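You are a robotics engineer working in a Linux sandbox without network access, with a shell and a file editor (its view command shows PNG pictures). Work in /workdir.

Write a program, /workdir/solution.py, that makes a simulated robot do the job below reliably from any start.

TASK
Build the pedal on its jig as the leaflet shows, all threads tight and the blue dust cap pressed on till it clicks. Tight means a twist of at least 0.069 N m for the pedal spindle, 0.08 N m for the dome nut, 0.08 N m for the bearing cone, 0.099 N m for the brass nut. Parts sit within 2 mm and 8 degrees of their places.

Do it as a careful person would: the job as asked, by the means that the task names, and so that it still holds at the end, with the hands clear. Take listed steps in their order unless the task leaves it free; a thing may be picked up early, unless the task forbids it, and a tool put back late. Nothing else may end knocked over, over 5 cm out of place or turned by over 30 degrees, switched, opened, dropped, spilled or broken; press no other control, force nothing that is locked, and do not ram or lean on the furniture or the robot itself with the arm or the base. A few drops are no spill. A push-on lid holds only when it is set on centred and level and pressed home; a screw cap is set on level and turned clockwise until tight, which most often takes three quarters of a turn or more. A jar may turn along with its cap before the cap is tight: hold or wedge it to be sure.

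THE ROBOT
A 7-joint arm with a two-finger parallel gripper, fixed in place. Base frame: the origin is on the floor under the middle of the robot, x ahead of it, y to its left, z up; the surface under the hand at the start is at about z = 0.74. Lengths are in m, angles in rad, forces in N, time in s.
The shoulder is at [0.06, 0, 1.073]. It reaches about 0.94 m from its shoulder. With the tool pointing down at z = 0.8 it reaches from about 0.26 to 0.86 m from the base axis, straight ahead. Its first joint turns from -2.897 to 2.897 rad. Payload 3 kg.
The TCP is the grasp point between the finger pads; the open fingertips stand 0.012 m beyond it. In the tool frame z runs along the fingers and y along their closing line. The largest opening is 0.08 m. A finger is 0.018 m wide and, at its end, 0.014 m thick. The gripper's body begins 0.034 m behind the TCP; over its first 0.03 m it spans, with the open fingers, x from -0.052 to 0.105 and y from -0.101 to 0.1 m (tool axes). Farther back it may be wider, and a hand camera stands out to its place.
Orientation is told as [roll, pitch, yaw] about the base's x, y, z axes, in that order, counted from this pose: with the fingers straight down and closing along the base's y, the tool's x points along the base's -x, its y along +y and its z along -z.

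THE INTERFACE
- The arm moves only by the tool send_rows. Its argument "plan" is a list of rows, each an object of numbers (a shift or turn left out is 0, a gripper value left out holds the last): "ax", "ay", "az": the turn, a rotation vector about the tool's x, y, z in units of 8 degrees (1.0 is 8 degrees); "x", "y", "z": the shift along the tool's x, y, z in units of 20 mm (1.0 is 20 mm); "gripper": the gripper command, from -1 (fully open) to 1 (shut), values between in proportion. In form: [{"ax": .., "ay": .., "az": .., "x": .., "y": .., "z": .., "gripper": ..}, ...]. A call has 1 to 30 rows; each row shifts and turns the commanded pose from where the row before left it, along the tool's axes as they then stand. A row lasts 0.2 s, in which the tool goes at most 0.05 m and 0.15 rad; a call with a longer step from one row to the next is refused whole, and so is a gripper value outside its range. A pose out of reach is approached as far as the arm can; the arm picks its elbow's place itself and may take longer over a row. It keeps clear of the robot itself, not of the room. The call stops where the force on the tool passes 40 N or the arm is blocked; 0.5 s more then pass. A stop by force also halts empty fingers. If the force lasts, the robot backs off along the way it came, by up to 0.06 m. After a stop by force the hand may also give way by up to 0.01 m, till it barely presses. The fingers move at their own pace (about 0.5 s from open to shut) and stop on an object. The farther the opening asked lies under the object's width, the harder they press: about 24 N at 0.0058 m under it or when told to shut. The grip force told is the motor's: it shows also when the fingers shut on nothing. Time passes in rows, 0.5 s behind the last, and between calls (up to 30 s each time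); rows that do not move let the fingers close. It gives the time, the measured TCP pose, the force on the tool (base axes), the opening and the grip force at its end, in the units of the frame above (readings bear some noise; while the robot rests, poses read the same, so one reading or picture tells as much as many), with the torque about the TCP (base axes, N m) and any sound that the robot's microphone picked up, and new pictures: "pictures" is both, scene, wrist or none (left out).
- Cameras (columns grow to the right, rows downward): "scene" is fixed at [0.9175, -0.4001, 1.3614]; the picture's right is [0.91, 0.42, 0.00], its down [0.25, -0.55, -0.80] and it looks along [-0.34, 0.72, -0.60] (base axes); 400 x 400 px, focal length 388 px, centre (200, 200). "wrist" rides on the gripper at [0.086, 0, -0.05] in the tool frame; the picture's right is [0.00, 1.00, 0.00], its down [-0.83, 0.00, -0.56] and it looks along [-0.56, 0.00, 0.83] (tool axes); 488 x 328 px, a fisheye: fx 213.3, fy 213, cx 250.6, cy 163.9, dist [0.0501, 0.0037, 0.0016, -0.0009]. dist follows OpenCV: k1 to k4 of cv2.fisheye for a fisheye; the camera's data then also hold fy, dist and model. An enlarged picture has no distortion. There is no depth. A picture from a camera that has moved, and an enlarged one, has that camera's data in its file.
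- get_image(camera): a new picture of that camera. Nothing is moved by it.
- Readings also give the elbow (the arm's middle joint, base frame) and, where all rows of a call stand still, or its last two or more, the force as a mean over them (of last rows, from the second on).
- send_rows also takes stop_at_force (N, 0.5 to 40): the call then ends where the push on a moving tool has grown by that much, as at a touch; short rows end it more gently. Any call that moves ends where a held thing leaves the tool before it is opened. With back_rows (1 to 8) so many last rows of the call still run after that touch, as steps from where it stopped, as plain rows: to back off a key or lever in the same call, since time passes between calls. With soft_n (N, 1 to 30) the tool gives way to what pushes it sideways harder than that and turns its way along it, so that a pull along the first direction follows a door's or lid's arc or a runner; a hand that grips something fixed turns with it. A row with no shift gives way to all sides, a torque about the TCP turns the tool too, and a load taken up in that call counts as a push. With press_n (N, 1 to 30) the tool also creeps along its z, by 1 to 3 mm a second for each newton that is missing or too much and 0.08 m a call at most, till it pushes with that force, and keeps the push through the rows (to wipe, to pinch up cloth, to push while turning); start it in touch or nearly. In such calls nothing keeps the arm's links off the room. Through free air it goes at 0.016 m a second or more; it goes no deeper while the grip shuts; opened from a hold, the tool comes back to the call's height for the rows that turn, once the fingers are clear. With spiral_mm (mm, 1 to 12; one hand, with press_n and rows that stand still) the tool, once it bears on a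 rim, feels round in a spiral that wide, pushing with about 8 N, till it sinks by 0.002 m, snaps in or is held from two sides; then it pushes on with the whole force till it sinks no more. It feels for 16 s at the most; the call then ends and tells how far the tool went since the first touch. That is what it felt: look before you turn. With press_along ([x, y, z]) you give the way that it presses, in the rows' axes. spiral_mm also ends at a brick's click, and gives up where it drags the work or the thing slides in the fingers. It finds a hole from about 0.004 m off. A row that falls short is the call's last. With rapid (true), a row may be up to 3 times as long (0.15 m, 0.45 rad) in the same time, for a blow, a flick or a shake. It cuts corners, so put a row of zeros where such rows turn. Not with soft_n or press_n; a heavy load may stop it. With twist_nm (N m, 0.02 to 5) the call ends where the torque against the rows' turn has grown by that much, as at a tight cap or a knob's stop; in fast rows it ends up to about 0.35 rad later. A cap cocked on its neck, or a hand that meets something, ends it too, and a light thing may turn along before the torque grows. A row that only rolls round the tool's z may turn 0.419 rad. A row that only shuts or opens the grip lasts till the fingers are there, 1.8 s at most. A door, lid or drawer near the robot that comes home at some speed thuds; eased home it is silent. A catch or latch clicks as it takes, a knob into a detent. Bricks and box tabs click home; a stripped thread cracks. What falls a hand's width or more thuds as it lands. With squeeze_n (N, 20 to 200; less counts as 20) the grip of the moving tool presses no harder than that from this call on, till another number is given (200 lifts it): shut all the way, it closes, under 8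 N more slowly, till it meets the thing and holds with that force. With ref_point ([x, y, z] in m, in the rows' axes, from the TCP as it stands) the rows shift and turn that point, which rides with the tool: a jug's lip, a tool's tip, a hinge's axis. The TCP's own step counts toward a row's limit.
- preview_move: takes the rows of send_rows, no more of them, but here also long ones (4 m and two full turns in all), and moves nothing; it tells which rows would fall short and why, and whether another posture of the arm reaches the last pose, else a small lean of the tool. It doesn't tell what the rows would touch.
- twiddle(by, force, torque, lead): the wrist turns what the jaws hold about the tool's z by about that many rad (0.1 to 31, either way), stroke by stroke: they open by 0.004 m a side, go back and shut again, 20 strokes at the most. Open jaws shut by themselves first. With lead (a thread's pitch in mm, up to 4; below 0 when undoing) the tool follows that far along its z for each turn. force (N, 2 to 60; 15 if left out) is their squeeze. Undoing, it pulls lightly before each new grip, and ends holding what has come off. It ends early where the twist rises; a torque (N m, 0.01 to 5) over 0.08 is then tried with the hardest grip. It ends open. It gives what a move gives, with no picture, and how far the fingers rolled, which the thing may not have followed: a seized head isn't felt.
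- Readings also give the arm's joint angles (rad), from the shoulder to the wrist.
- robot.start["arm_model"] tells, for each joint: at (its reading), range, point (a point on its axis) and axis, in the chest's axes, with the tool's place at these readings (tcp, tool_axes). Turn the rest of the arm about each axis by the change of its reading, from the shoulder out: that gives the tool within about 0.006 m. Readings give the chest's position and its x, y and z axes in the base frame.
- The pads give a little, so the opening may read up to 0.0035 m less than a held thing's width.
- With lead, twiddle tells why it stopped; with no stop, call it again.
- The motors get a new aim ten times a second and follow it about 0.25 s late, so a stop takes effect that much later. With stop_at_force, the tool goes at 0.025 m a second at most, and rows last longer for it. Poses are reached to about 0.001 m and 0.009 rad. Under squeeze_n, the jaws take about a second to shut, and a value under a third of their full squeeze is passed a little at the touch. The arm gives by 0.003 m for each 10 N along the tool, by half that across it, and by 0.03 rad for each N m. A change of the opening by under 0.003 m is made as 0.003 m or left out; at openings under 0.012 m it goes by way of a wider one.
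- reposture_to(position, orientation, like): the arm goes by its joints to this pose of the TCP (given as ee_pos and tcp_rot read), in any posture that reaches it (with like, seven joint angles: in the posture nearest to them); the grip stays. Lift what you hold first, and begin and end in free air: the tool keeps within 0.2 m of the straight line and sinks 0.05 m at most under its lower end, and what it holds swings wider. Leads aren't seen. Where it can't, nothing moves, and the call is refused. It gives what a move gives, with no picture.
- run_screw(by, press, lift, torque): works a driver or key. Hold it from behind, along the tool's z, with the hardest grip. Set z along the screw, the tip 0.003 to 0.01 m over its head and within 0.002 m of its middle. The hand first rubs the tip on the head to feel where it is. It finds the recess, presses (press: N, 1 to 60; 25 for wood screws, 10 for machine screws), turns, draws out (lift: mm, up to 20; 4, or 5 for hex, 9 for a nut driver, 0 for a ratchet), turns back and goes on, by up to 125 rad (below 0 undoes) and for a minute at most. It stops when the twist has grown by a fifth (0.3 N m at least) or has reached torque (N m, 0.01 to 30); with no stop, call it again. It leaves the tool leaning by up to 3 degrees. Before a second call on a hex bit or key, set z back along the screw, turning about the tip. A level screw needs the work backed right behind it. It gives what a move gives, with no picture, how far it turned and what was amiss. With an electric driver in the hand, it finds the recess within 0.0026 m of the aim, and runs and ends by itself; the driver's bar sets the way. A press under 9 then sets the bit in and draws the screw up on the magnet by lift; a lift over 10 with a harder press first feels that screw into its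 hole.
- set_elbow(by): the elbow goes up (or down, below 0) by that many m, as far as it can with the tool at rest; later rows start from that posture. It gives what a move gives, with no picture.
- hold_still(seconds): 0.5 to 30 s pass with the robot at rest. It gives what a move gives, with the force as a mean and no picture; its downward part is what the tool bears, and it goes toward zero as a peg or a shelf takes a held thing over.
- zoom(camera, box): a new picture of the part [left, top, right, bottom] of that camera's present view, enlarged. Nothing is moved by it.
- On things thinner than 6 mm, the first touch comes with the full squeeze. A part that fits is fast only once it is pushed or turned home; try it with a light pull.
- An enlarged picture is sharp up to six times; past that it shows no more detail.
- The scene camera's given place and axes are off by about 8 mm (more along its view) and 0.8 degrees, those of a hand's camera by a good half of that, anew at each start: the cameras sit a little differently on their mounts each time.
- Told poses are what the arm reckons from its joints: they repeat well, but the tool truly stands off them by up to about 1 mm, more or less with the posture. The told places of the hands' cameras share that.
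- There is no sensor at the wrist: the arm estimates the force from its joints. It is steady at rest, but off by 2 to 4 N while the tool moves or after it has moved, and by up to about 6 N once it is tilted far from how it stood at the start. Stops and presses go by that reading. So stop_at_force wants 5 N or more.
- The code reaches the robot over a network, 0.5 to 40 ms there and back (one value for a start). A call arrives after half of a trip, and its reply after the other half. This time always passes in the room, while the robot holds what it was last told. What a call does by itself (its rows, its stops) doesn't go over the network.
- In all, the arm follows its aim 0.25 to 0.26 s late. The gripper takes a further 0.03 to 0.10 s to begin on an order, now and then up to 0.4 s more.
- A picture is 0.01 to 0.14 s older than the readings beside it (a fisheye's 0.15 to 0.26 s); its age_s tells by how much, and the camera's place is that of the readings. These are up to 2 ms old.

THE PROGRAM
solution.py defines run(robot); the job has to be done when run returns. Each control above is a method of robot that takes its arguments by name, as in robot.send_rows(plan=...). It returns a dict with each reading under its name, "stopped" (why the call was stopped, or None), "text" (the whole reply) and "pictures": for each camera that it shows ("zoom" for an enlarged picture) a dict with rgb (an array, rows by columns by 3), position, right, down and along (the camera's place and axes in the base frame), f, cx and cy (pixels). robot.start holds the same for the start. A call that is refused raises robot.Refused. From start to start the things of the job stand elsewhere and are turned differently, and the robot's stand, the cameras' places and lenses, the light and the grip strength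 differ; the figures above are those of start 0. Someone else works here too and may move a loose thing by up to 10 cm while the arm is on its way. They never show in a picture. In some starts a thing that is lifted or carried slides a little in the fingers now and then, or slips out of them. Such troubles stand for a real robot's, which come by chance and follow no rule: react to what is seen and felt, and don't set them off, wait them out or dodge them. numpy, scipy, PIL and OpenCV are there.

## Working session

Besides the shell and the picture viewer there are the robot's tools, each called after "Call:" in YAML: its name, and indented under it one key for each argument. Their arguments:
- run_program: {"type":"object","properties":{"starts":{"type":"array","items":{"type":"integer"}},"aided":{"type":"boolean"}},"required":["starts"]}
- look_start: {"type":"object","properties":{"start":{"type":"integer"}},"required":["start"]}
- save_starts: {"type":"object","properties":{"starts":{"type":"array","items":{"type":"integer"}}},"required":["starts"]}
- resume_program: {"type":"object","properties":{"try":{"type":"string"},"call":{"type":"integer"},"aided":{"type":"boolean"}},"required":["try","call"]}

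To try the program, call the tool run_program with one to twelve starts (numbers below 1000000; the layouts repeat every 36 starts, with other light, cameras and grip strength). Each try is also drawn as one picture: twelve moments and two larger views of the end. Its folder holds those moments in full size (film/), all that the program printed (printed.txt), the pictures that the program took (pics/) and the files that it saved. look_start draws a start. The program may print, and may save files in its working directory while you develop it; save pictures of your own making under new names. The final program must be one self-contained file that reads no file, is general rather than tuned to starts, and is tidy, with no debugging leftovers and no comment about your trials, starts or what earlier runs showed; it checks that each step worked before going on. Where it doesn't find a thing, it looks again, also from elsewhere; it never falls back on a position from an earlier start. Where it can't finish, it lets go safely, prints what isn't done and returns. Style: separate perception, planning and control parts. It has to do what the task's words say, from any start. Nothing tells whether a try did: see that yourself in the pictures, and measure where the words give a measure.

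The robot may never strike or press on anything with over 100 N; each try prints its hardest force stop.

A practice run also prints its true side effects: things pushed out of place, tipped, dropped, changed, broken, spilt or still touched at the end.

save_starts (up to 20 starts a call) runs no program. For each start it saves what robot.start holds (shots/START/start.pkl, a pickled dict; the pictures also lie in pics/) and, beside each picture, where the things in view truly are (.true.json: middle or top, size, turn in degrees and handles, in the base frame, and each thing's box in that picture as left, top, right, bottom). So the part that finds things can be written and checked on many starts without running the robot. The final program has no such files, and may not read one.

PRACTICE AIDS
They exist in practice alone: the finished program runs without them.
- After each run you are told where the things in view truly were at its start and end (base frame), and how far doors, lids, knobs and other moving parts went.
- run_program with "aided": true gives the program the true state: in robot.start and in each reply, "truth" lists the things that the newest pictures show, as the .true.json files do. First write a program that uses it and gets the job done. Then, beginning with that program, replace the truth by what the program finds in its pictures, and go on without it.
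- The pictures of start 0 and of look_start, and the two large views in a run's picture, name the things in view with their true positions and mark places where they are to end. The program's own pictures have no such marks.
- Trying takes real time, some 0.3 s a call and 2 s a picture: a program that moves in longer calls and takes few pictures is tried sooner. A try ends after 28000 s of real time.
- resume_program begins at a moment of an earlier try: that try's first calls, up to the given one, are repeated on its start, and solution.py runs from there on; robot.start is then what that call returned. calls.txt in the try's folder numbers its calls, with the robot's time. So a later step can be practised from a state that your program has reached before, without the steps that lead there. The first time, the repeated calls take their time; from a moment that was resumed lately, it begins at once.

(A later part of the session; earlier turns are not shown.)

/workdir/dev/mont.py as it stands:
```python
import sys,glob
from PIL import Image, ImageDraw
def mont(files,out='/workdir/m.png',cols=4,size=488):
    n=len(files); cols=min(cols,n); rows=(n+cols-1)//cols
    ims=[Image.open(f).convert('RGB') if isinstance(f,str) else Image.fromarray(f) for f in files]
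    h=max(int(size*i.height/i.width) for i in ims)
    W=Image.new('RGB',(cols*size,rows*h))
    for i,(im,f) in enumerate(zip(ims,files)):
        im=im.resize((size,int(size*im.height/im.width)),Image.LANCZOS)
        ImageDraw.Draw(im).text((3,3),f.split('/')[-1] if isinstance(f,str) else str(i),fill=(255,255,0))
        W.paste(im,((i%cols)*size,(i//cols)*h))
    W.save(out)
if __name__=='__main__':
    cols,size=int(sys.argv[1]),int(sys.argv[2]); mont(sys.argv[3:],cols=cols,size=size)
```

```bash
cd /workdir; for d in runs/053_start*; do echo $d $(grep -c twiddle $d/calls.txt) $(grep twiddle $d/calls.txt | awk 'NR==1{p=$1;n=1;next} {if($1-p>2){printf "%d ",n;n=0}; n++; p=$1} END{print n}'); done; cat src/64_scout.py; cat dev/trace.py
```

```text
runs/053_start360 23 5 4 5 4 5
runs/053_start361 17 5 3 3 3 3
runs/053_start362 20 4 4 5 3 4
runs/053_start364 21 7 4 3 4 3
runs/053_start366 18 4 4 3 3 4
runs/053_start367 37 14 6 5 4 4 4
runs/053_start369 15 1 4 4 3 3
runs/053_start371 27 9 5 4 4 5
runs/053_start374 35 14 14 7
runs/053_start378 18 5 3 4 3 3
runs/053_start380 22 6 4 4 4 4
runs/053_start384 16 4 3 3 3 3


# Places of the camera and middles of its pictures for an overview (jig's frame), a second choice after the first.
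OVERVIEWS = ([((0.22, -0.18), 0.12, 0.62), ((-0.02, -0.18), -0.02, 0.76), ((-0.26, -0.18), -0.2, 0.62)],
             [((0.32, 0.03), 0.18, 0.62), ((0.05, 0.02), 0, 0.9), ((-0.32, 0.03), -0.3, 0.62)])
# Heading (from the jig's y axis), lean, distance and height of the camera for each calibration view.
JIG_VIEWS = ((0, 20, 0.19, 0.19), (55, 0, 0.1, 0.2), (105, 0, 0.1, 0.19), (0, 0, 0.09, 0.19), (-55, 0, 0.1, 0.2),
             (-105, 0, 0.1, 0.19))


def eyes(views):
    return [view.pose.p for view in views]


class Scout:
    """Moves the camera about and keeps the picture of the world up to date."""

    def __init__(self, robot, hand):
        self.robot, self.hand = robot, hand
        self.arm, self.planner, self.world = hand.arm, hand.planner, hand.world
        self.eye = Eye(robot, self.arm)
        self.overviews = 0
        self.missing = []       # the parts that the last survey did not find

    def stand(self, eye, yaw, lean=0.0):
        """Takes the camera to a point or near it, if it can."""
        station = self.planner.station(self.planner.space(), eye, yaw, lean)
        if station:
            self.hand.travel(*station, 0.08)
        return bool(station)

    def picture(self, points, margin=6 * MM):
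        view = self.eye.close(points, margin)
        if view is None:
            raise Trouble('the camera cannot see the place')
        return view

    def sightings(self):
        """Places where the jig seems to be: in the scene picture, then in pictures from around the robot."""
        level = self.world.level
        yield spot_jig(View(self.robot.get_image(camera='scene')['pictures']['scene']), level)
        for bearing in heading(self.robot.start['ee_pos']) + np.array([0, -35, 35]) * DEG:
            if self.stand(0.45 * along(bearing) + (level + 0.42) * Z, bearing):
                yield spot_jig(self.eye.wide(), level)

    def find_jig(self):
        self.world.jig.pose = None
        for fit, point in self.sightings():
            bearing = heading(point)
            if fit > 0.25 and self.stand(point - 0.15 * along(bearing) + 0.38 * Z, bearing):
                score, pose = match_jig(self.eye.panorama(upright(point, bearing), (0.28, 0.28)), point)
                if score > LIKELY:
                    self.world.jig.pose = pose
                    return
        raise Trouble('the jig was not found')

    def overview(self, stations):
        """Pictures of the whole bench, each time from slightly different places."""
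        jig, views, aside = self.world.jig.pose, [], min(self.overviews, 1) * 0.05 * along(2.4 * self.overviews)
        self.overviews += 1
        for place, middle, width in stations:
            if self.stand(jig([*place, 0.39]) + aside, jig.yaw + math.pi / 2):
                views.append(self.eye.panorama(jig @ Pose([middle, 0.06, 0]), (width, 0.62)))
        return views

    def calibrate(self):
        """Looks at the jig from several sides and at the fingers, and solves for the camera and the arm."""
        arm, jig, jig_views, finger_views = self.arm, self.world.jig, [], []
        for opening, sides in ((0.02, [0]), (0.05, [1, -1]), (0.08, [1, -1])):
            arm.grip(opening)
            finger_views += [self.picture(arm.pose(side * (opening / 2 + 0.006) * Y), 0.022) for side in sides]
        for extra, enough in ((0, CERTAIN), (25, CLEAR)):
            for turn, lean, distance, height in JIG_VIEWS:
                yaw = jig.pose.yaw + (90 + turn + extra) * DEG
                if self.stand(jig.pose.p - distance * along(yaw) + height * Z, yaw, lean * DEG):
                    jig_views.append(self.picture(jig.pose(JIG.shape.hull), 12 * MM))
            jig.pose = arm.calibration.solve(jig.pose, jig_views, finger_views)
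            if len(jig_views) > 3 and edge_support(JIG.shape, jig.pose, jig_views)[0] > enough:
                self.world.level = jig.pose.p[2]
                return
        raise Trouble('the camera could not be calibrated')

    def first_survey(self):
        """Finds the jig and what stands around it, calibrates, and then finds the parts."""
        world, views = self.world, []
        self.find_jig()
        for stations in OVERVIEWS:
            views += self.overview(stations)
            if find_fixtures(world, views):
                break
        else:
            raise Trouble('the boards and the leaflet were not found')
        for part in world.parts:
            part.pose = world.peg(part)
        self.calibrate()
        for view in views:
            self.arm.calibration.apply(view)
        self.survey(views)

    def survey(self, views=None):
        """Finds the boards and the loose parts anew, from a second side if any is missing."""
        world = self.world
        views = views or self.overview(OVERVIEWS[0])
        for part in filter(world.on_peg, world.loose()):
            part.pose = None
        find_fixtures(world, views)
        find_parts(world, views, world.loose())
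        missing = [part for part in world.loose() if part.pose is None]
        if missing:
            find_parts(world, views + self.overview(OVERVIEWS[1]), missing, FAINT)
        self.missing = [part for part in missing if part.pose is None]

    def astray(self, part):
        """Whether a part has been lost since the last survey."""
        return part.pose is None and part not in self.missing

    def account(self):
        if any(map(self.astray, self.world.loose())):
            self.survey()

    def visit(self, points, other_eyes=(), margin=12 * MM):
        """A near picture of some points from a good side."""
        viewpoint = self.planner.viewpoint(self.planner.space(), points, self.arm.joints, other_eyes)
        if viewpoint is None:
            raise Trouble('there is no place to look from')
        self.hand.travel(*viewpoint, 0.08)
        return self.picture(points, margin)

    def look_at(self, part):
        """Takes a part's pose anew from near views, and gives those."""
        views, hints, doubts, points = [], [], 0, part.pose(part.shape.sample)
        enough = SURE if self.world.letdowns(part, part.pose) else CLEAR
        while len(views) < 3:
            views.append(self.visit(points, eyes(views), (12 + 10 * doubts) * MM))
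            score, pose, flat = examine(self.world, part, views, hints, doubts)
            hints.append(pose)
            doubtful = score < enough or np.linalg.norm(pose(part.shape.centre) - part.centre) > (8 + 7 * doubts) * MM
            if score > enough and len(views) == 3 or not doubtful and (flat or len(views) > 1):
                part.pose = pose
                return views
            doubts += doubtful
        self.world.mirages.append((part.kind, part.centre))
        part.pose = None
        raise Trouble(f'the {part.name} was not found')

    def confirm(self, part, views):
        """From above a part, refines its pose with one more view."""
        view = self.picture(part.pose(part.shape.hull))
        for fit in (functools.partial(polish, pose=part.pose), examine):
            score, pose, _ = fit(self.world, part, views=views + [view])
            alone, count = likeness(part.kind, pose, [view], self.world.bodies([part]))
            if score > LIKELY and (count <= 30 or alone > 0.7 * LIKELY):
                break
        else:
            raise Trouble(f'the {part.name} has moved')
        part.pose, planned = part.kind.nearest_twin(pose, part.pose), part.pose
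        if not alike(part.kind, pose, planned, 0.2):
            raise Trouble(f'the {part.name} lies otherwise than it seemed')

    def review_hold(self, views=()):
        """Measures how the part sits in the jaws; gives whether that has changed much."""
        hand, shape, grip = self.hand, self.hand.part.shape, self.hand.grip
        self.arm.settle()
        view = self.picture((self.arm.pose @ grip.hold)(shape.hull), 6 * MM + 0.3 * shape.radius)
        hold = measure_hold(hand.part.kind, grip, [view, *views], self.world.bodies())
        hand.grip = Grip(hold, hold.inv()(grip.hold(grip.contact)), grip.width)
        shift = np.linalg.norm(hold(grip.contact) - grip.hold(grip.contact))
        return shift > 1.5 * MM or hold.gap(grip.hold)[1] > 3 * DEG

    def review_entry(self, step, entered=False):
        """Looks at the mouth of a mate and, unless that hides its foot, at the held part.

        Gives whether the part has slid in the jaws, how well the mouth shows, and the step's entry pose.
        """
        hand, world, mate = self.hand, self.world, self.world.mate(step)
        self.arm.settle()
        mouth, corners = world.seat(step, step.entry).p, mate.pose(mate.shape.hull)
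        rim = corners[corners[:, 2] > corners[:, 2].max() - 5 * MM] if step.rocks else []
        view = self.picture([mouth - 0.012 * Z, mouth + HOVER * MM * Z, *rim], 0.012)
        slid = not entered and self.review_hold([view])
        others = world.bodies([mate]) + [(hand.part.shape, view.tool @ hand.grip.hold)]
        return slid, *measure_seat(world, step, [view], others)

    def locate(self, part, step, views, expected):
        """The likeness and pose of a part on the line of its seat, once that line has been checked."""
        world = self.world
        if step.x:
            others = world.bodies([world.mate(step), part]) + [(part.shape, world.seat(step, expected))]
            world.move_mate(step, measure_seat(world, step, views, others)[1])
        return find_in_line(world, part, step, views, expected)

    def inspect(self, part, step, expected):
        """Finds a part on the line of its seat, from two sides or, if in doubt, from three.

        One that may have fallen anywhere has to show plainly, unless the bench was searched for it in vain.
        """
        world = self.world
        enough = (SURE if step.x else CERTAIN) if self.astray(part) else LIKELY if step.x else SURE
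        heights = (step.seat, expected + 6 if part.pose else step.entry)
        points = np.vstack([world.seat(step, height)(part.shape.sample) for height in heights])
        views = [self.visit(points)]
        for _ in range(2):
            views.append(self.visit(points, eyes(views)))
            score, pose = self.locate(part, step, views, expected)
            if score > max(enough, SURE) and abs(world.height(pose) - expected) < 1.2:
                break
        part.pose = pose if score > enough else None
# dev tracing by monkeypatch: log.txt, overlays o*.jpg, cases.pkl, state snapshots
def jf(w,p): 
    if p is None: return 'None'
    q=w.jig.pose.inv()@p if w.jig.pose else p
    return '(%.1f %.1f %.1f y%.1f t%.1f)'%(*(q.p*1e3),q.yaw/DEG,q.tilt/DEG)
ST={'calls':0,'t':0,'b':None}
def tlog(*a): log('%4d %3d'%(ST['t'],ST['calls']),*a)
def jpg(ims,tag):
    N[0]+=1; ims=[cv2.resize(i,(int(400*i.shape[1]/i.shape[0]),400),interpolation=cv2.INTER_AREA) for i in ims]
    cv2.imwrite('o%03d_%s.jpg'%(N[0],tag.replace(' ','_')),np.hstack(ims)[...,::-1],[1,85]); return N[0]
def ov(view,shape,pose,others=()):
    im=view.rgb.copy(); P,_=visible_contour(view,shape,pose,others)
    for u,v in view.project(pose(P)): cv2.circle(im,(int(round((u-.5)*16)),int(round((v-.5)*16))),10,(0,255,0),-1,cv2.LINE_AA,4)
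    return im
def pk(x):
    if isinstance(x,Pose): return ('P',x.p,x.R)
    if isinstance(x,View): return ('V',{k:pk(v) for k,v in x.__dict__.items() if k not in('tone','colours','busy','hand','rgb')},cv2.imencode('.jpg',x.rgb,[1,97])[1])
    if isinstance(x,list): return [pk(v) for v in x]
    return x
def wstate(w): return dict(level=w.level,table=w.table,poses=[pk(t.pose) for t in [w.jig,w.leaflet]+w.boards+w.parts],built=[w.parts.index(p) for p in w.built],cal=ST['b'].arm.calibration.values,mount=pk(ST['b'].arm.calibration.mount))
def case(kind,n,**kw):
    with open('cases.pkl','ab') as f: pickle.dump(dict(kind=kind,n=n,world=wstate(ST['b'].world),**{k:pk(v) for k,v in kw.items()}),f)
def wrapf(owner,name):
    def deco(f):
        old=owner[name] if isinstance(owner,dict) else getattr(owner,name)
        new=lambda *a,**k:f(old,*a,**k)
        if isinstance(owner,dict): owner[name]=new
        else: setattr(owner,name,new)
    return deco
G=globals()
STD=('time','ee_pos','tcp_rot','contact_force','ft_torque','opening','gripper_force','joint angles','elbow','chest position','chest axes',"joints allow a turn about the tool's z of",'stops so far','mean force')
class Spy:
    def __init__(s,r): s.r=r; s.start=r.start; s.Refused=r.Refused
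    def __getattr__(s,n):
        def f(**k):
            ST['calls']+=1
            try: r=getattr(s.r,n)(**k)
            except s.Refused as e: tlog('REFUSED',n,e); raise
            ST['t']=r.get('time',ST['t'])
            if n in('send_rows','twiddle','reposture_to'):
                x=[l[:110] for l in r['text'].split('\n') if l.split(':')[0] not in STD and l and not l.startswith('mean force') and (not l.startswith('rows') or 'short' in l)]; ST['F']=r['contact_force']
                if r['stopped'] or n=='twiddle' or any('heard' in l or 'short' in l for l in x): tlog('  *',n,'z%.1f'%((r['ee_pos'][2]-0.74)*1e3),'F',r['contact_force'],'o%.1f'%(r['opening']*1e3),' | '.join(x).replace('the force on the tool changed by as much as was asked; the commanded pose now lies on the ro','TOUCH')[:200])
            return r
        return f
@wrapf(Trouble,'__init__')
def _(old,s,*a): old(s,*a); tlog('TROUBLE',*a,'o%.1f F%.1f'%(ST['b'].arm.opening*1e3,ST['b'].arm.squeeze))
@wrapf(G,'examine')
def _(old,w,part,views,*a):
    p0=part.pose; t=time.process_time(); r=old(w,part,views,*a); n=jpg([ov(v,part.shape,r[1],w.bodies([part])) for v in views],'look_'+part.name)
    case('examine',n,part=w.parts.index(part),views=views,out=r[1])
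    tlog(' look #%d'%n,part.name,'s%.2f'%r[0],'flat' if r[2] else 'FREE',jf(w,r[1]),'moved %.1f'%(np.linalg.norm(r[1](part.shape.centre)-part.centre)*1e3),'%.1fs'%(time.process_time()-t)); return r
@wrapf(Scout,'confirm')
def _(old,s,part,views):
    p0=part.pose; oldp=G['polish']; got=[]
    G['polish']=lambda w,part,pose,views:got.append((views,oldp(w,part,pose,views))) or got[-1][1]
    try: return old(s,part,views)
    finally:
        G['polish']=oldp; w=s.world
        if got:
            vs,r=max(got,key=lambda g:g[1][0]); n=jpg([ov(vs[-1],part.shape,r[1],w.bodies([part]))],'conf_'+part.name); case('confirm',n,part=w.parts.index(part),views=vs,before=p0,out=r[1])
            tlog(' conf #%d'%n,'s%.2f'%r[0],'alone %.2f/%d'%likeness(part.kind,r[1],vs[-1:],w.bodies([part])),'flat' if r[2] else 'FREE',jf(w,r[1]),'d',np.round((r[1](part.shape.centre)-p0(part.shape.centre))*1e3,1))
@wrapf(G,'measure_hold')
def _(old,kind,grip,views,others):
    hold,contact=grip.hold,grip.contact; h=old(kind,grip,views,others); T=views[0].tool; w=ST['b'].world; n=jpg([ov(v,kind.shape,T@h,others) for v in views],'hold_'+ST['b'].hand.part.name)
    case('hold',n,part=w.parts.index(ST['b'].hand.part),step=len(w.built),views=views,hold=hold,contact=contact,width=grip.width,out=h)
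    tlog(' hold #%d'%n,'s%.2f'%edge_support(kind.shape,T@h,views,others)[0],'d',np.round((h(contact)-hold(contact))*1e3,2),np.round(rotvec(h.R@hold.R.T)/DEG,1),'o%.1f'%(views[0].opening*1e3)); return h
@wrapf(G,'measure_seat')
def _(old,w,step,views,others):
    R_=old(w,step,views,others); r=R_[1]; s=w.seat(step,step.entry); m=w.mate(step); p=r@s.inv()@m.pose
    n=jpg([ov(v,m.shape,p,others) for v in views],'seat_'+step.part) if ST['b'].hand.part else 0
    tlog(' seat #%d'%n,'s%.2f'%R_[0],jf(w,r),'was',jf(w,s)); return R_
@wrapf(G,'find_in_line')
def _(old,w,part,step,views,expected):
    t=time.process_time(); r=old(w,part,step,views,expected); n=jpg([ov(v,part.shape,r[1],w.bodies([part])) for v in views],'line_'+part.name)
    case('line',n,part=w.parts.index(part),step=len(w.built),views=views,expected=expected,out=r[1])
    tlog(' line #%d'%n,part.name,'s%.2f'%r[0],jf(w,r[1]),'exp %.1f'%expected,'%.1fs'%(time.process_time()-t)); return r
def pdesc(w,p):
    if p is None: return 'NONE'
    g=p.grip; f=lambda t:'f%d l%d'%(wrap(facing(t)-w.jig.pose.yaw)/DEG,np.sign(-t.R[2,0])*round(lean_of(t)/DEG))
    return 'c%.1f w%.0f pad%s pick %s o%.0f > %s z%.0f o%.0f'%(p.cost,g.width*1e3,np.round(g.hold(g.contact)[::2]*1e3).astype(int),f(p.pick.tool),p.pick.opening*1e3,f(p.place.tool),w.height(p.place.tool@g.hold),p.place.opening*1e3)
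for _n in('fitting','transfer','sweep'):
    @wrapf(Planner,_n)
    def _(old,s,part,*a,_n=_n,**k):
        t=time.process_time(); r=old(s,part,*a,**k)
        if s is ST['b'].planner: tlog(' plan',_n,part.name,pdesc(s.world,r),'%.1fs'%(time.process_time()-t))
        return r
@wrapf(Planner,'drag')
def _(old,s,part):
    t=time.process_time(); r=old(s,part); tlog(' plan drag',part.name,r and ('c%.1f'%r.cost,jf(s.world,r.tool),jf(s.world,r.onward[-1])),'%.1fs'%(time.process_time()-t)); return r
@wrapf(Planner,'awkward')
def _(old,s): r=old(s); tlog('awkward',[p.name for p in r]); return r
@wrapf(Arm,'align')
def _(old,s,T,pt,*a,**k):
    c=ST['calls']; r=old(s,T,pt,*a,**k); tlog(' align',ST['calls']-c,np.round((s.pose(pt)-T(pt))*1e3,1),'%.1fdeg'%(s.pose.gap(T)[1]/DEG)); return r
@wrapf(Hand,'take')
def _(old,s,part,grip,*a):
    old(s,part,grip,*a); tlog(' took o%.1f/%.1f F%.0f'%(s.arm.opening*1e3,grip.width*1e3,s.arm.squeeze),'off',np.round((s.grip.hold(grip.contact)-grip.hold(grip.contact))*1e3,1))
@wrapf(Hand,'lower')
def _(old,s,z,*a):
    r=old(s,z,*a)
    if r>1.2*MM: tlog(' lower short %.1f'%(r*1e3),ST['F'],np.round(s.arm.joints,2))
    return r
@wrapf(Hand,'release')
def _(old,s,o): tlog(' release',jf(s.world,s.arm.pose@s.grip.hold)); old(s,o)
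@wrapf(G,'find_parts')
def _(old,w,views,parts,*a):
    t=time.process_time(); parts=list(parts); old(w,views,parts,*a)
    ims=[]
    for v in views:
        im=v.rgb
        for th in w.known(): 
            v2=copy.copy(v); v2.rgb=im; im=ov(v2,th.shape,th.pose)
        ims.append(im)
    N[0]+=1; cv2.imwrite('o%03d_survey.jpg'%N[0],np.hstack([cv2.resize(i,(i.shape[1]*800//i.shape[0],800),interpolation=cv2.INTER_AREA) for i in ims])[...,::-1]); case('survey',N[0],views=views)
    tlog('survey #%d'%N[0],'%.1fs'%(time.process_time()-t),'; '.join('%s %s'%(p.name,jf(w,p.pose)) for p in parts if not w.on_peg(p)))
@wrapf(Calibration,'solve')
def _(old,s,jig,a,b): case('cal',0,jig=jig,views=a,fingers=b); r=old(s,jig,a,b); tlog('cal',len(a),'s%.2f'%edge_support(JIG.shape,r,a)[0],fmt(r),np.round(s.values*1e3,1)); return r
@wrapf(Builder,'perform')
def _(old,s,step):
    k=STEPS.index(step)
    if k>=LAST: raise SystemExit
    if not os.path.exists('s%d.pkl'%k): pickle.dump(dict(calls=ST['calls'],world=wstate(s.world),start={k:v for k,v in ST['start'].items() if k in('arm_model','pictures')}),open('s%d.pkl'%k,'wb'))
    tlog('== STEP',k,step.part,'real %d cpu %d'%(time.time()-T0,time.process_time())); return old(s,step)
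@wrapf(Builder,'square')
def _(old,s,step):
    g=s.arm.grip
    def grip(*a,**k): g(*a,**k); tlog(' square o%.1f'%(s.arm.opening*1e3),ST['F'],jf(s.world,s.arm.pose))
    s.arm.grip=grip
    def truth():
        if 'truth' not in ST['start']: return
        v=View(ST['start']['pictures']['scene']); out={}
        for z,h in ((0.05,9),(0.1,35)):
            c=v.project(s.world.jig.pose([0,0,z])); t=s.arm.robot.zoom(camera='scene',box=[float(x) for x in (*(c-h),*(c+h))])['truth']
            t=t['things'] if isinstance(t,dict) and 'things' in t else t
            for x in t: out[(x['name'],tuple(x['centre']))]=x['yaw']
        tlog('TRUTH','; '.join('%s %s'%(k[0],y) for k,y in sorted(out.items()) if any(n in k[0] for n in('spindle','plate','block','nut','cone'))))
    def safe():
        try: truth()
        except Exception as e: tlog('TRUTH failed',repr(e)[:200])
    if step is STEPS[5]: safe()
    try: old(s,step)
    finally: del s.arm.grip
    if step is STEPS[6]: safe()
@wrapf(Builder,'persist')
def _(old,s,*a):
    try: return old(s,*a)
    except (Trouble,s.refused): raise
    except Exception:
        import traceback; log(traceback.format_exc()); print('CRASH'); raise
@wrapf(Builder,'__init__')
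def _(old,s,r): ST['b']=s; old(s,r)
def unpk(x):
    if isinstance(x,tuple) and len(x)==3 and isinstance(x[0],str) and x[0]=='P': return Pose(x[1],x[2])
    if isinstance(x,tuple) and len(x)==3 and isinstance(x[0],str) and x[0]=='V':
        v=View.__new__(View); v.__dict__.update({k:unpk(y) for k,y in x[1].items()}); v.rgb=cv2.imdecode(x[2],1)
        back=v.pose.inv()@v.tool; v.hand=[(PALM,back)]+[(FINGERS[s],back@Pose(s*v.opening/2*Y)) for s in FINGERS]; return v
    if isinstance(x,list): return [unpk(y) for y in x]
    return x
def restore(w,d):
    w.level,w.table=d['level'],d['table']
    for t,p in zip([w.jig,w.leaflet]+w.boards+w.parts,d['poses']): t.pose=unpk(p)
    w.built=[w.parts[i] for i in d['built']]; return w
LAST=99; RESUME=None; DROPS={}
@wrapf(Hand,'travel')
def _(old,s,*a):
    todo=DROPS.get(int(os.getcwd().split('start')[-1]),[]); k=len(s.world.built)
    ST['drop']=bool(s.part and k in todo and s.part.name==STEPS[k].part)
    if ST['drop']: ST['n']=todo.pop(k)
    return old(s,*a)
@wrapf(Arm,'run')
def _(old,s,poses,openings=(),**k):
    if not (ST.get('drop') and len(poses)>3): return old(s,poses,openings,**k)
    ST['drop']=False; n=min(ST['n'],len(poses)-1)
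    old(s,(poses+poses[-1:]*3)[:n+3],[(n,min(s.opening+.012,.08))]); s.grip(0); tlog('INDUCED DROP',jf(ST['b'].world,s.pose))
    return 'the held thing left the tool'
@wrapf(G,'run')
def _(old,robot):
    if RESUME:
        d=pickle.load(open(RESUME,'rb')); ST['calls']=d['calls']
        for k,v in d['start'].items(): robot.start[k]=v
        def build(s):
            restore(s.world,d['world']); s.arm.calibration.values=d['world']['cal']; s.arm.calibration.mount=unpk(d['world'].get('mount',CAMERA_MOUNT)); s.arm._read(robot.start)
            for step in STEPS[len(s.world.built):]: s.persist(functools.partial(s.perform,step),8)
            for k in (5,6): s.persist(functools.partial(s.square,STEPS[k]),3)
        Builder.build=build
    ST['start']=robot.start
    try: old(Spy(robot))
    except SystemExit: pass
    except Exception:
        import traceback; log(traceback.format_exc()); print('CRASH')
    import resource; tlog('END real %d cpu %d rss %d'%(time.time()-T0,time.process_time(),resource.getrusage(0).ru_maxrss/1000))
```

```bash
cd /workdir; P=runs/053_start374/pics; python dev/mont.py 5 320 $(for n in 272 284 285 294 298 318 328 432 435 438 441 450 451 454 455 469 470 484 515 518; do echo $P/${n}_zoom.png; done)
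```

```text
(no output)
```

View /workdir/m.png

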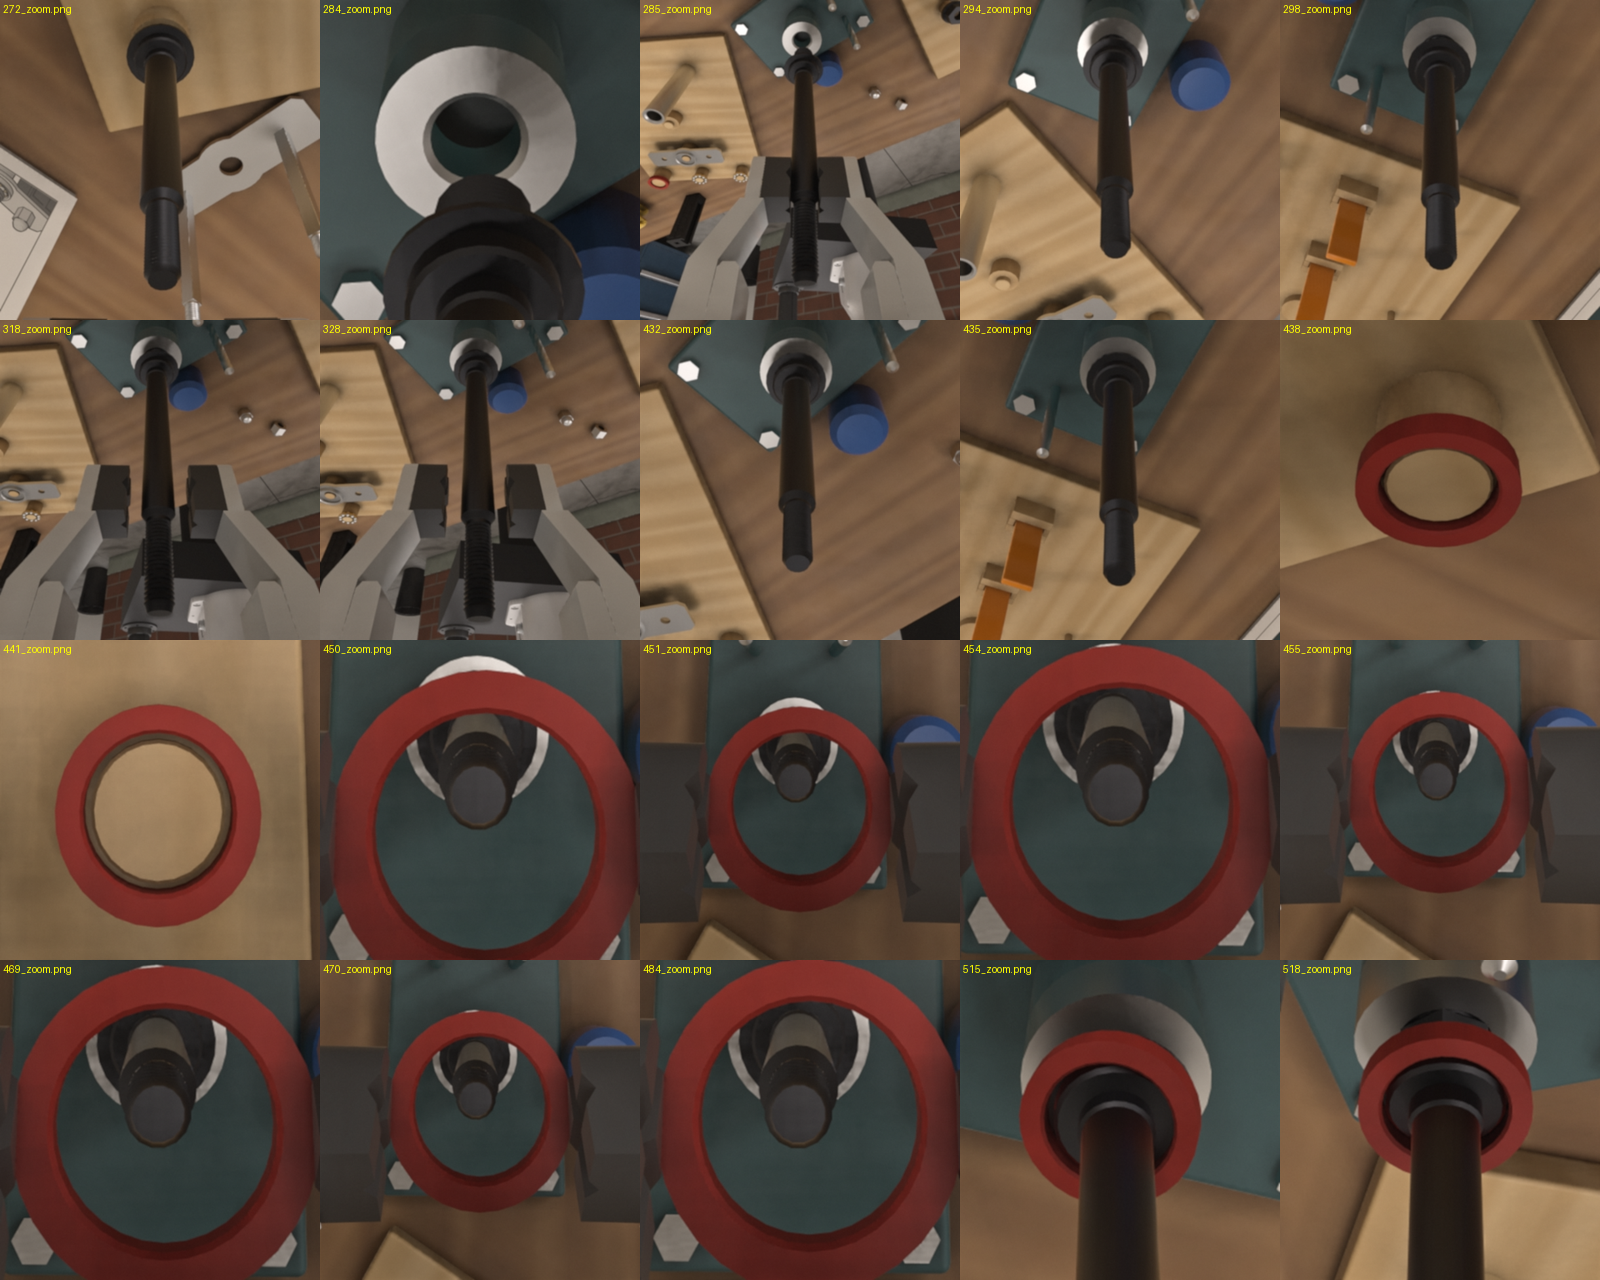

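```bash
cd /workdir; for d in runs/0{39,41,44,49,52}_start*; do echo -n "$(basename $d): $(grep twiddle $d/calls.txt | awk 'NR==1{p=$1;n=1;next} {if($1-p>2){printf "%d ",n;n=0}; n++; p=$1} END{print n}') | "; done; echo; grep -m8 -h twiddle runs/052_start329/log.txt | cut -c1-300
```

```text
039_start216: 5 2 3 4 4 | 039_start218: 4 3 1 4 3 | 039_start219: 3 1 3 3 2 | 039_start220: 4 4 4 3 4 | 039_start221: 12 3 6 4 4 | 039_start223: 5 | 039_start224: 5 3 5 4 4 | 039_start225: 4 3 3 3 2 | 039_start227: 5 4 3 2 4 | 039_start229: 1 1 3 4 3 | 039_start230: 4 2 4 3 4 | 039_start234: 6 3 3 3 3 | 041_start20:  | 041_start21: 4 3 3 3 4 | 041_start22: 5 3 5 4 5 | 041_start23: 6 3 3 3 3 | 041_start24: 4 | 041_start25:  | 041_start26: 4 3 4 4 3 | 041_start27: 5 4 3 4 4 | 041_start28: 4 3 3 3 3 | 041_start29: 4 4 3 4 3 | 041_start30: 5 4 4 4 4 | 041_start31: 4 1 3 3 2 | 044_start254: 5 3 | 044_start262: 4 4 3 4 2 | 044_start264: 7 | 044_start267: 5 | 044_start268: 4 3 3 4 4 | 044_start269: 5 3 5 3 4 | 044_start32: 8 5 5 4 5 | 044_start33: 3 3 3 3 3 | 044_start34:  | 044_start35: 5 4 5 4 3 | 044_start56: 5 3 4 4 3 | 044_start60: 6 5 4 4 5 | 049_start1025: 4 4 5 4 3 | 049_start1035: 5 4 5 4 4 | 049_start1066: 10 | 049_start1076: 3 3 | 049_start288: 4 3 5 4 3 | 049_start290: 4 3 6 4 3 | 049_start292: 6 3 4 3 3 | 049_start295: 3 3 3 3 4 | 049_start308: 3 4 2 2 2 | 049_start312: 12 3 6 5 4 | 049_start313: 9 4 3 5 5 | 049_start34: 5 6 5 4 5 | 052_start1038: 5 4 3 4 4 | 052_start1057: 5 4 3 4 3 | 052_start1066: 4 3 3 4 3 | 052_start1073: 4 3 3 3 4 | 052_start1076: 3 3 3 3 2 | 052_start1079: 4 4 4 3 2 | 052_start327: 4 3 3 4 4 | 052_start329: 4 4 3 4 4 | 052_start332: 4 4 3 3 3 | 052_start334: 7 3 3 5 4 | 052_start340: 5 5 4 4 4 | 052_start343: 4 4 4 5 5 | 
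 575 322   * twiddle z135.0 F [-0.9, 1.0, -1.0] o18.7 fingers rolled: 1.92 | strokes: 2
 586 324   * twiddle z134.4 F [-0.2, 1.4, -0.8] o18.8 fingers rolled: 1.92 | strokes: 2
 597 326   * twiddle z134.3 F [-0.7, 0.5, 0.0] o18.5 fingers rolled: 1.92 | strokes: 2
 613 328   * twiddle z134.2 F [-0.3, -0.2, -0.2] o18.6 fingers rolled: 1.117 | strokes: 3 | stopped: the twist at the wrist rose to the torque asked for
1234 705   * twiddle z156.7 F [-1.3, -0.4, -1.0] o18.3 fingers rolled: 1.92 | strokes: 2
1244 707   * twiddle z156.5 F [-0.4, 0.2, -0.2] o18.4 fingers rolled: 1.92 | strokes: 2
1255 709   * twiddle z156.1 F [0.4, 0.5, -1.7] o19.4 fingers rolled: 1.92 | strokes: 2
1272 711   * twiddle z156.3 F [-1.3, 1.3, 0.6] o18.5 fingers rolled: 1.047 | strokes: 2 | stopped: the twist at the wrist rose to the torque asked for
```

```bash
cd /workdir; P=runs/053_start374/pics; ls $P | grep png | awk -F_ '$1>694' | tr '\n' ' ' | sed 's/_zoom.png//g; s/.png//g'; python dev/mont.py 6 270 $(for n in 515 518 521 525 528 531 541 542 545 555 558 569 570 581 585 588 592 595 598 647 651 662 663 674 677 680 684 687 690; do echo $P/${n}_zoom.png; done); sed -n 1,168p src/20_world.py; cat src/38_close.py
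```

```text
695 696 697 700_wrist 701 702 703 704 705 706 709_wrist 710 711 712 713 717_wrist 718 719 720 721 724_wrist 725 726 727 728 729 730 733_wrist 734 735 736 737 740 743 752 753 761 764 769 774 777 781 784_wrist 785 786 787 788 791_wrist 792 793 794 795 796 797 800_wrist 801 802 803 804 807 810 819 820 828 834 837 841 844 847 850_wrist 851 852 853 854 857_wrist 858 859 860 861 862 863 866_wrist 867 868 869 870 873_wrist 874 875 876 877 880_wrist 881 882 883 884 885 886 889_wrist 890 891 892 893 896 899 909 910 921 924 927 931 934 937 940_wrist 941 942 943 944 947_wrist 948 949 950 951 952 953 956_wrist 957 958 959 960 963 966 969 981 982 992 995 998 

class Thing:
    """Something on the bench. It has no pose while its place is unknown."""

    def __init__(self, name, kind, pose=None, deck=None, home=None):
        self.name, self.kind, self.shape, self.pose = name, kind, kind.shape, pose
        self.deck = deck    # half the length and width of a flat top that things can stand on
        self.home = home    # the board that has a peg for it, and its place there

    @property
    def centre(self):
        return self.pose(self.shape.centre)

    def uprightness(self, pose):
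        """1 if it is the right way up in that pose, 0 if it lies and -1 if it is upside down."""
        return abs(pose.R[2, 2]) if self.kind.reversible else pose.R[2, 2]


class World:
    """What the robot knows of the bench."""

    def __init__(self):
        self.level = 0.74
        self.jig = Thing('jig', JIG, deck=(0.056, 0.037))
        self.leaflet = Thing('leaflet', LEAFLET)
        self.boards = [Thing('board', kind, deck=(0.087, 0.117)) for kind in BOARDS]
        self.clutter = []
        self.built = []         # the parts of the steps that are done
        self.mirages = []       # kinds and places of parts that a near look did not bear out
        self.table = None       # the corners of the table's top
        self.parts = [Thing(name, KINDS[name], home=(board, np.array(place) * MM))
                      for board, stock in zip(self.boards, STOCK) for name, *place in stock]

    def known(self, without=()):
        things = [self.jig, self.leaflet] + self.boards + self.clutter + self.parts
        return [thing for thing in things if thing.pose is not None and thing not in without]

    def bodies(self, without=()):
        return [(thing.shape, thing.pose) for thing in self.known(without)]

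    def floor(self, points):
        """Height of the table, board or jig base under each point."""
        heights = np.full(np.shape(points)[:-1], self.level)
        for thing in [self.jig] + self.boards:
            if thing.pose is not None:
                local = (points - thing.pose.p) @ thing.pose.R
                heights[(np.abs(local[..., :2]) < thing.deck).all(-1)] = self.level + DECK
        return heights

    def wall_distance(self, point):
        """How far a point lies short of the wall, which is taken to begin a little way behind the leaflet."""
        return math.inf if self.jig.pose is None else 0.46 - self.jig.pose.inv()(point)[1]

    def edge_distance(self, point):
        """How far a point lies within the edge of the table."""
        return cv2.pointPolygonTest(np.float32(self.table[:, :2]), point[:2], True)

    def taken(self, part, pose):
        """Whether another part fills the room that this one would take in that pose."""
        core = pose(part.shape.core)
        return any(np.mean(other.shape.distance(other.pose.inv()(core)) < 0) > 0.6
                   for other in self.parts if other is not part and other.pose is not None)

    def covered(self, part, pose):
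        """Whether another part would keep this one from being lifted straight up from that pose."""
        middle = pose(part.shape.centre)
        overhead = [(shape, other) for shape, other in self.bodies([part]) if other(shape.hull)[:, 2].min() > middle[2]]
        return hidden_from(middle + 10 * Z, pose(part.shape.core), overhead).any()

    def letdowns(self, part, pose):
        """How often such a part was looked for in vain near that pose."""
        centre = pose(part.shape.centre)
        return sum(kind is part.kind and np.linalg.norm(place - centre) < 0.012 for kind, place in self.mirages)

    def bears(self, part, pose):
        """Whether the part could lie there, on the table or on something that stands on it."""
        corners = pose(part.shape.hull)
        on_table = self.edge_distance(pose(part.shape.centre)) > -6 * MM
        return on_table and -6 * MM < (corners[:, 2] - self.floor(corners)).min() < 6 * MM

    def loose(self):
        return [part for part in self.parts if part not in self.built]

    def strays(self):
        return [part for part in self.loose() if part.pose is not None and not self.on_peg(part)]

    def fixed(self):
        return [self.jig, self.leaflet] + self.boards + self.built

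    def part_for(self, step):
        return next(part for part in self.loose() if part.name == step.part)

    def peg(self, part):
        board, place = part.home
        return board.pose @ Pose(place)

    def on_peg(self, part, within=8 * MM):
        return part.pose is not None and np.linalg.norm(self.peg(part)(part.shape.centre) - part.centre) < within

    def mate(self, step):
        return self.jig if step.mate is None else self.built[step.mate]

    def seat(self, step, height=None):
        """The pose of a step's part in line with its mate's mouth, at its seat or another height (mm)."""
        mate = self.mate(step).pose
        mouth = mate([step.x * MM, 0, self.level + step.entry * MM - mate.p[2]])
        height = step.seat if height is None else height
        yaw = mate.yaw if self.mate(step).kind.period else self.jig.pose.yaw
        return upright([*mouth[:2], self.level + height * MM], yaw + step.turn * DEG)

    def move_mate(self, step, entry):
        """Notes that the step's entry has been seen at that pose, if its mate is one that can move."""
        if step.rocks:
            mate = self.mate(step)
            mate.pose = entry @ self.seat(step, step.entry).inv() @ mate.pose
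            if step.thread:
                self.move_body(mate.pose @ self.nominal(STEPS[step.mate]).inv())

    def move_body(self, change):
        """Notes that the whole body of the pedal stands off its nominal place by that transform."""
        for part, step in zip(self.built, STEPS):
            if part.kind.period:
                part.pose = change @ self.nominal(step)

    def nominal(self, step):
        """The seat of a step's part if nothing had any play."""
        mate = self.jig.pose if step.mate is None else self.nominal(STEPS[step.mate])
        return upright([*mate(step.x * MM * X)[:2], self.level + step.seat * MM], mate.yaw + step.turn * DEG)

    def height(self, pose):
        """Of a pose above the bench, in mm."""
        return (pose.p[2] - self.level) / MM

    def in_line(self, part, step, below):
        """Whether the part stands in line with its seat, with its foot under that height."""
        if part.pose is None:
            return False
        nominal = self.nominal(step)
        off = np.linalg.norm((part.centre - nominal(part.shape.centre))[:2])
        turn = part.pose.gap(nominal)[1] if part.kind.period == 360 else part.pose.tilt
        return (off < (4.5 if step.x or step.thread else 2.5) * MM and turn < (15 if step.thread else 8) * DEG
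                and step.seat - 2 < self.height(part.pose) < below)

    def support(self, part, point):
        """The height of what a part would rest on at that point: a peg of its kind, or the floor."""
        pegs = [self.peg(other).p for other in self.parts if other.kind is part.kind]
        return next((peg[2] for peg in pegs if np.linalg.norm((peg - point)[:2]) < 6 * MM), self.floor(point))

    def settled(self, part, pose, sight=Z):
        """The nearest pose along a line of sight in which the part rests flat on something, or None."""
        centre = pose(part.shape.centre)
        R = turn_onto(pose.R @ part.kind.nearest_rest(pose.R[2]), Z) @ pose.R
        if part.kind.keyed and self.on_peg(part):
            R = self.peg(part).R
        pose = Pose(centre - R @ part.shape.centre, R)
        lowest = pose(part.shape.hull)[:, 2].min()
        for reach in sorted(np.arange(-24, 25, 2) * MM, key=abs):
            height = self.support(part, centre + reach * sight / sight[2])
            if abs(lowest + reach - height) < 1.1 * MM:
                return pose.shifted((height - lowest) * sight / sight[2])
        return None

    def toppled(self, part):
        """The pose of a part that has been let go, once it has tipped over its lowest corner to the nearest rest."""
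        pose, corners = part.pose, part.pose(part.shape.hull)
        turn = rotvec(turn_onto(pose.R @ part.kind.nearest_rest(pose.R[2]), Z))
        return self.settled(part, pose.turned(turn, corners[corners[:, 2].argmin()])) or pose


FINE = (1.5, 1, 0.7, 0.5, 0.35)     # mm within which edges are sought, round by round
DOUBT = 0.09    # by how much an unexpected pose has to fit better than the expected one


def polish(world, part, pose, views):
    """Refines a part's pose, taking it to rest flat on something unless the views speak against that.

    Gives the likeness, the pose and whether it is plain that the part rests so.
    """
    others, shape = world.bodies([part]), part.shape
    turn, lift = 0.4 if part.kind.keyed and world.on_peg(part) else 8, 0.8 if len(views) > 1 else 0.1
    free, lead = fit_pose(shape, pose, views, (2, 2, 2, 5, 5, 8), others, FINE), math.inf
    if part.kind.marks:
        pose, lead = likeliest_flip(part.kind.marks, free, views, others)
        free = fit_pose(shape, pose, views, (2, 2, 2, 5, 5, 8), others, FINE)
    results = [(likeness(part.kind, free, views, others)[0] - DOUBT, free, False)]
    for guess in (pose, free):
        flat = world.settled(part, guess, views[-1].pose.p - guess(shape.centre))
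        if flat:
            flat = fit_pose(shape, flat, views, (2, 2, lift, 0.2, 0.2, turn), others, FINE)
            sunk = np.clip(world.floor(flat(shape.centre)) - flat(shape.hull)[:, 2].min(), 0, 3 * MM)
            results.append((likeness(part.kind, flat, views, others)[0], flat.shifted(sunk * Z), lead > 11))
    return max(results, key=rating)


def likeliest_flip(marks, pose, views, others):
    """Of the four poses that fill the same box, the one whose marks are best confirmed, and its lead."""
    flips = [pose @ Pose().turned(math.pi * axis, marks.centre) for axis in (0 * X, X, Y, Z)]
    evidence = [sum((edge_hits(view, marks, flip, others)[0] - 0.45).sum() for view in views) for flip in flips]
    return flips[np.argmax(evidence)], np.diff(sorted(evidence))[-1]


def examine(world, part, views, hints=(), doubts=0):
    """Finds a part in near views of the place where it was, farther off with each doubt; gives what `polish` gives."""
    guesses, found, eye = [part.pose], [part.pose, *hints], views[0].pose.p
    if world.on_peg(part, 0.03):
        found += [world.peg(part), find_on_peg(world, part, views)[1]]
    if not world.on_peg(part):
        guesses += resting_poses(part.kind, eye, unit(part.centre - eye), world)
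    match = search(part.kind, views, guesses, (5 + 7 * doubts) * MM, world.bodies([part]))[1]
    found.append(match)
    if not part.kind.reversible:
        turn = math.pi / 2 * match.R[:, 2] if part.kind.marks else math.pi * unit(np.cross(match.R[:, 2], X + Z))
        found.append(world.settled(part, match.turned(turn, match(part.shape.centre))))
    return max((polish(world, part, pose, views) for pose in filter(None, found)), key=rating)


def measure_hold(kind, grip, views, others):
    """How a part sits in the jaws now, given the grip that they had on it."""
    tool, contact, shape = views[0].tool, grip.contact, kind.shape.squeezed(grip.hold.R[1], 1 - kind.give)
    expected, across = tool @ grip.hold, tool.R[:, 1]
    aside = unit(np.cross(across, expected(contact) - views[0].pose.p))
    away = np.cross(aside, across)

    def fitted(pose, spread):
        pose = fit_pose(shape, pose, views, spread, others, FINE, expected, np.c_[aside, across, away], contact)
        return edge_support(shape, pose, views, others)[0], pose

    firm = fitted(expected, (0.45, 0.15, 0.1, 0.5, 0.3 if kind.soft else 1.2, 0.5))
    matcher = Matcher(kind, views[:1], expected(shape.centre), 0.02, max(MM, shape.radius / 40), others)
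    slides = (matcher.step * lattice(int(0.009 / matcher.step), 0, int(0.013 / matcher.step)) + 0.006 * Z) @ tool.R.T
    tilted = [expected.turned(angle * DEG * across, expected(contact)) for angle in range(-45, 46, 3)]
    match = max((matcher.best(pose, slides) for pose in tilted), key=rating)[1]
    guesses = [pose.shifted(depth * MM * away) for pose in (match, firm[1]) for depth in (-2.5, 0, 2.5)]
    guesses += [expected.shifted(slide * MM * tool.R[:, 2]) for slide in range(-3, 22, 3)]
    slid = max((fitted(guess, (4, 0.15, 3, 0.5, 15, 0.5)) for guess in guesses), key=rating)
    return tool.inv() @ (slid if slid[0] > firm[0] + DOUBT * (2 if kind.soft else 1) else firm)[1]


def measure_seat(world, step, views, others):
    """How well near views show the mouth of a step's mate, and the step's entry pose as it shows there."""
    mate, seat = world.mate(step), world.seat(step, step.entry)
    mouth = mate.pose.inv() @ seat
    start = world.nominal(STEPS[step.mate]) if step.rocks else mate.pose
    play = 1.5 * MM * (lattice(int(2 * step.sway), 1, 0) @ seat.R.T if step.rocks else lattice(0, 0, 0))
    spread = (step.sway, 1, 0.05, 0.3, 0.3, 3 if step.rocks else 0.1)
    starts = [start @ Pose(R=rot(angle * DEG * Z)) for angle in {-step.swivel, 0, step.swivel}]
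    fits = [fit_pose(mate.shape, pose.shifted(shift), views, spread, others, FINE, axes=seat.R, pivot=mouth.p)
            for pose in starts for shift in play]
    support, seen = max(((edge_support(mate.shape, pose, views, others)[0], pose) for pose in fits), key=rating)
    seen = (seen if support > LIKELY else start) @ mouth
    return support, upright([*seen.p[:2], seat.p[2]], seen.yaw)


def find_in_line(world, part, step, views, expected):
    """Looks for a part on the line of its seat: upright at about the expected height, unless the views
    speak against that. Gives the likeness and the pose."""
    kind, shape, others, seat = part.kind, part.shape, world.bodies([part]), world.seat(step, expected)
    yaws = [Pose(R=rot(angle * DEG * Z)) for angle in ((0, 15, 30, 45) if kind.period == 60 else (0,))]

    def fitted(pose, spread):
        pose = fit_pose(shape, pose, views, spread, others, FINE)
        return likeness(kind, pose, views, others)[0], pose

    if step.thread or step.snaps:
        slack = 0.5 if step.rocks and len(views) > 1 else 0.1
        near = [fitted(seat.shifted(rise * MM * Z) @ yaw, (slack, slack, 1.5, 0.3, 0.3, 10))
                for yaw in yaws for rise in (-1, 0, 1)]
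    else:
        play = MM * (1.5 * lattice(1, 0, 0) if step.x else 0.8 * lattice(1, 1, 0)) @ seat.R.T
        near = [fitted(seat.shifted(shift), (1, 1, 0.03, *[1 if step.x else 0.1] * 2, 5)) for shift in play]
    span = (step.entry + 3 - step.seat) * MM
    matcher = Matcher(kind, views, world.seat(step)(shape.centre) + span / 2 * Z, span, MM, others)
    bases = [world.seat(step).shifted(share * span * Z) @ yaw for share in steps(span, 8 * MM) for yaw in yaws]
    guesses = sorted((matcher.best(base, MM * lattice(3, 3, 4)) for base in bases), key=rating)[-2:]
    far = [fitted(matcher.climb(*guess, 6 * DEG)[1], (1.5, 1.5, 2, 8, 8, 10)) for guess in guesses]
    return max(near + [(score - DOUBT, pose) for score, pose in far if world.height(pose) > step.seat - 1], key=rating)
```

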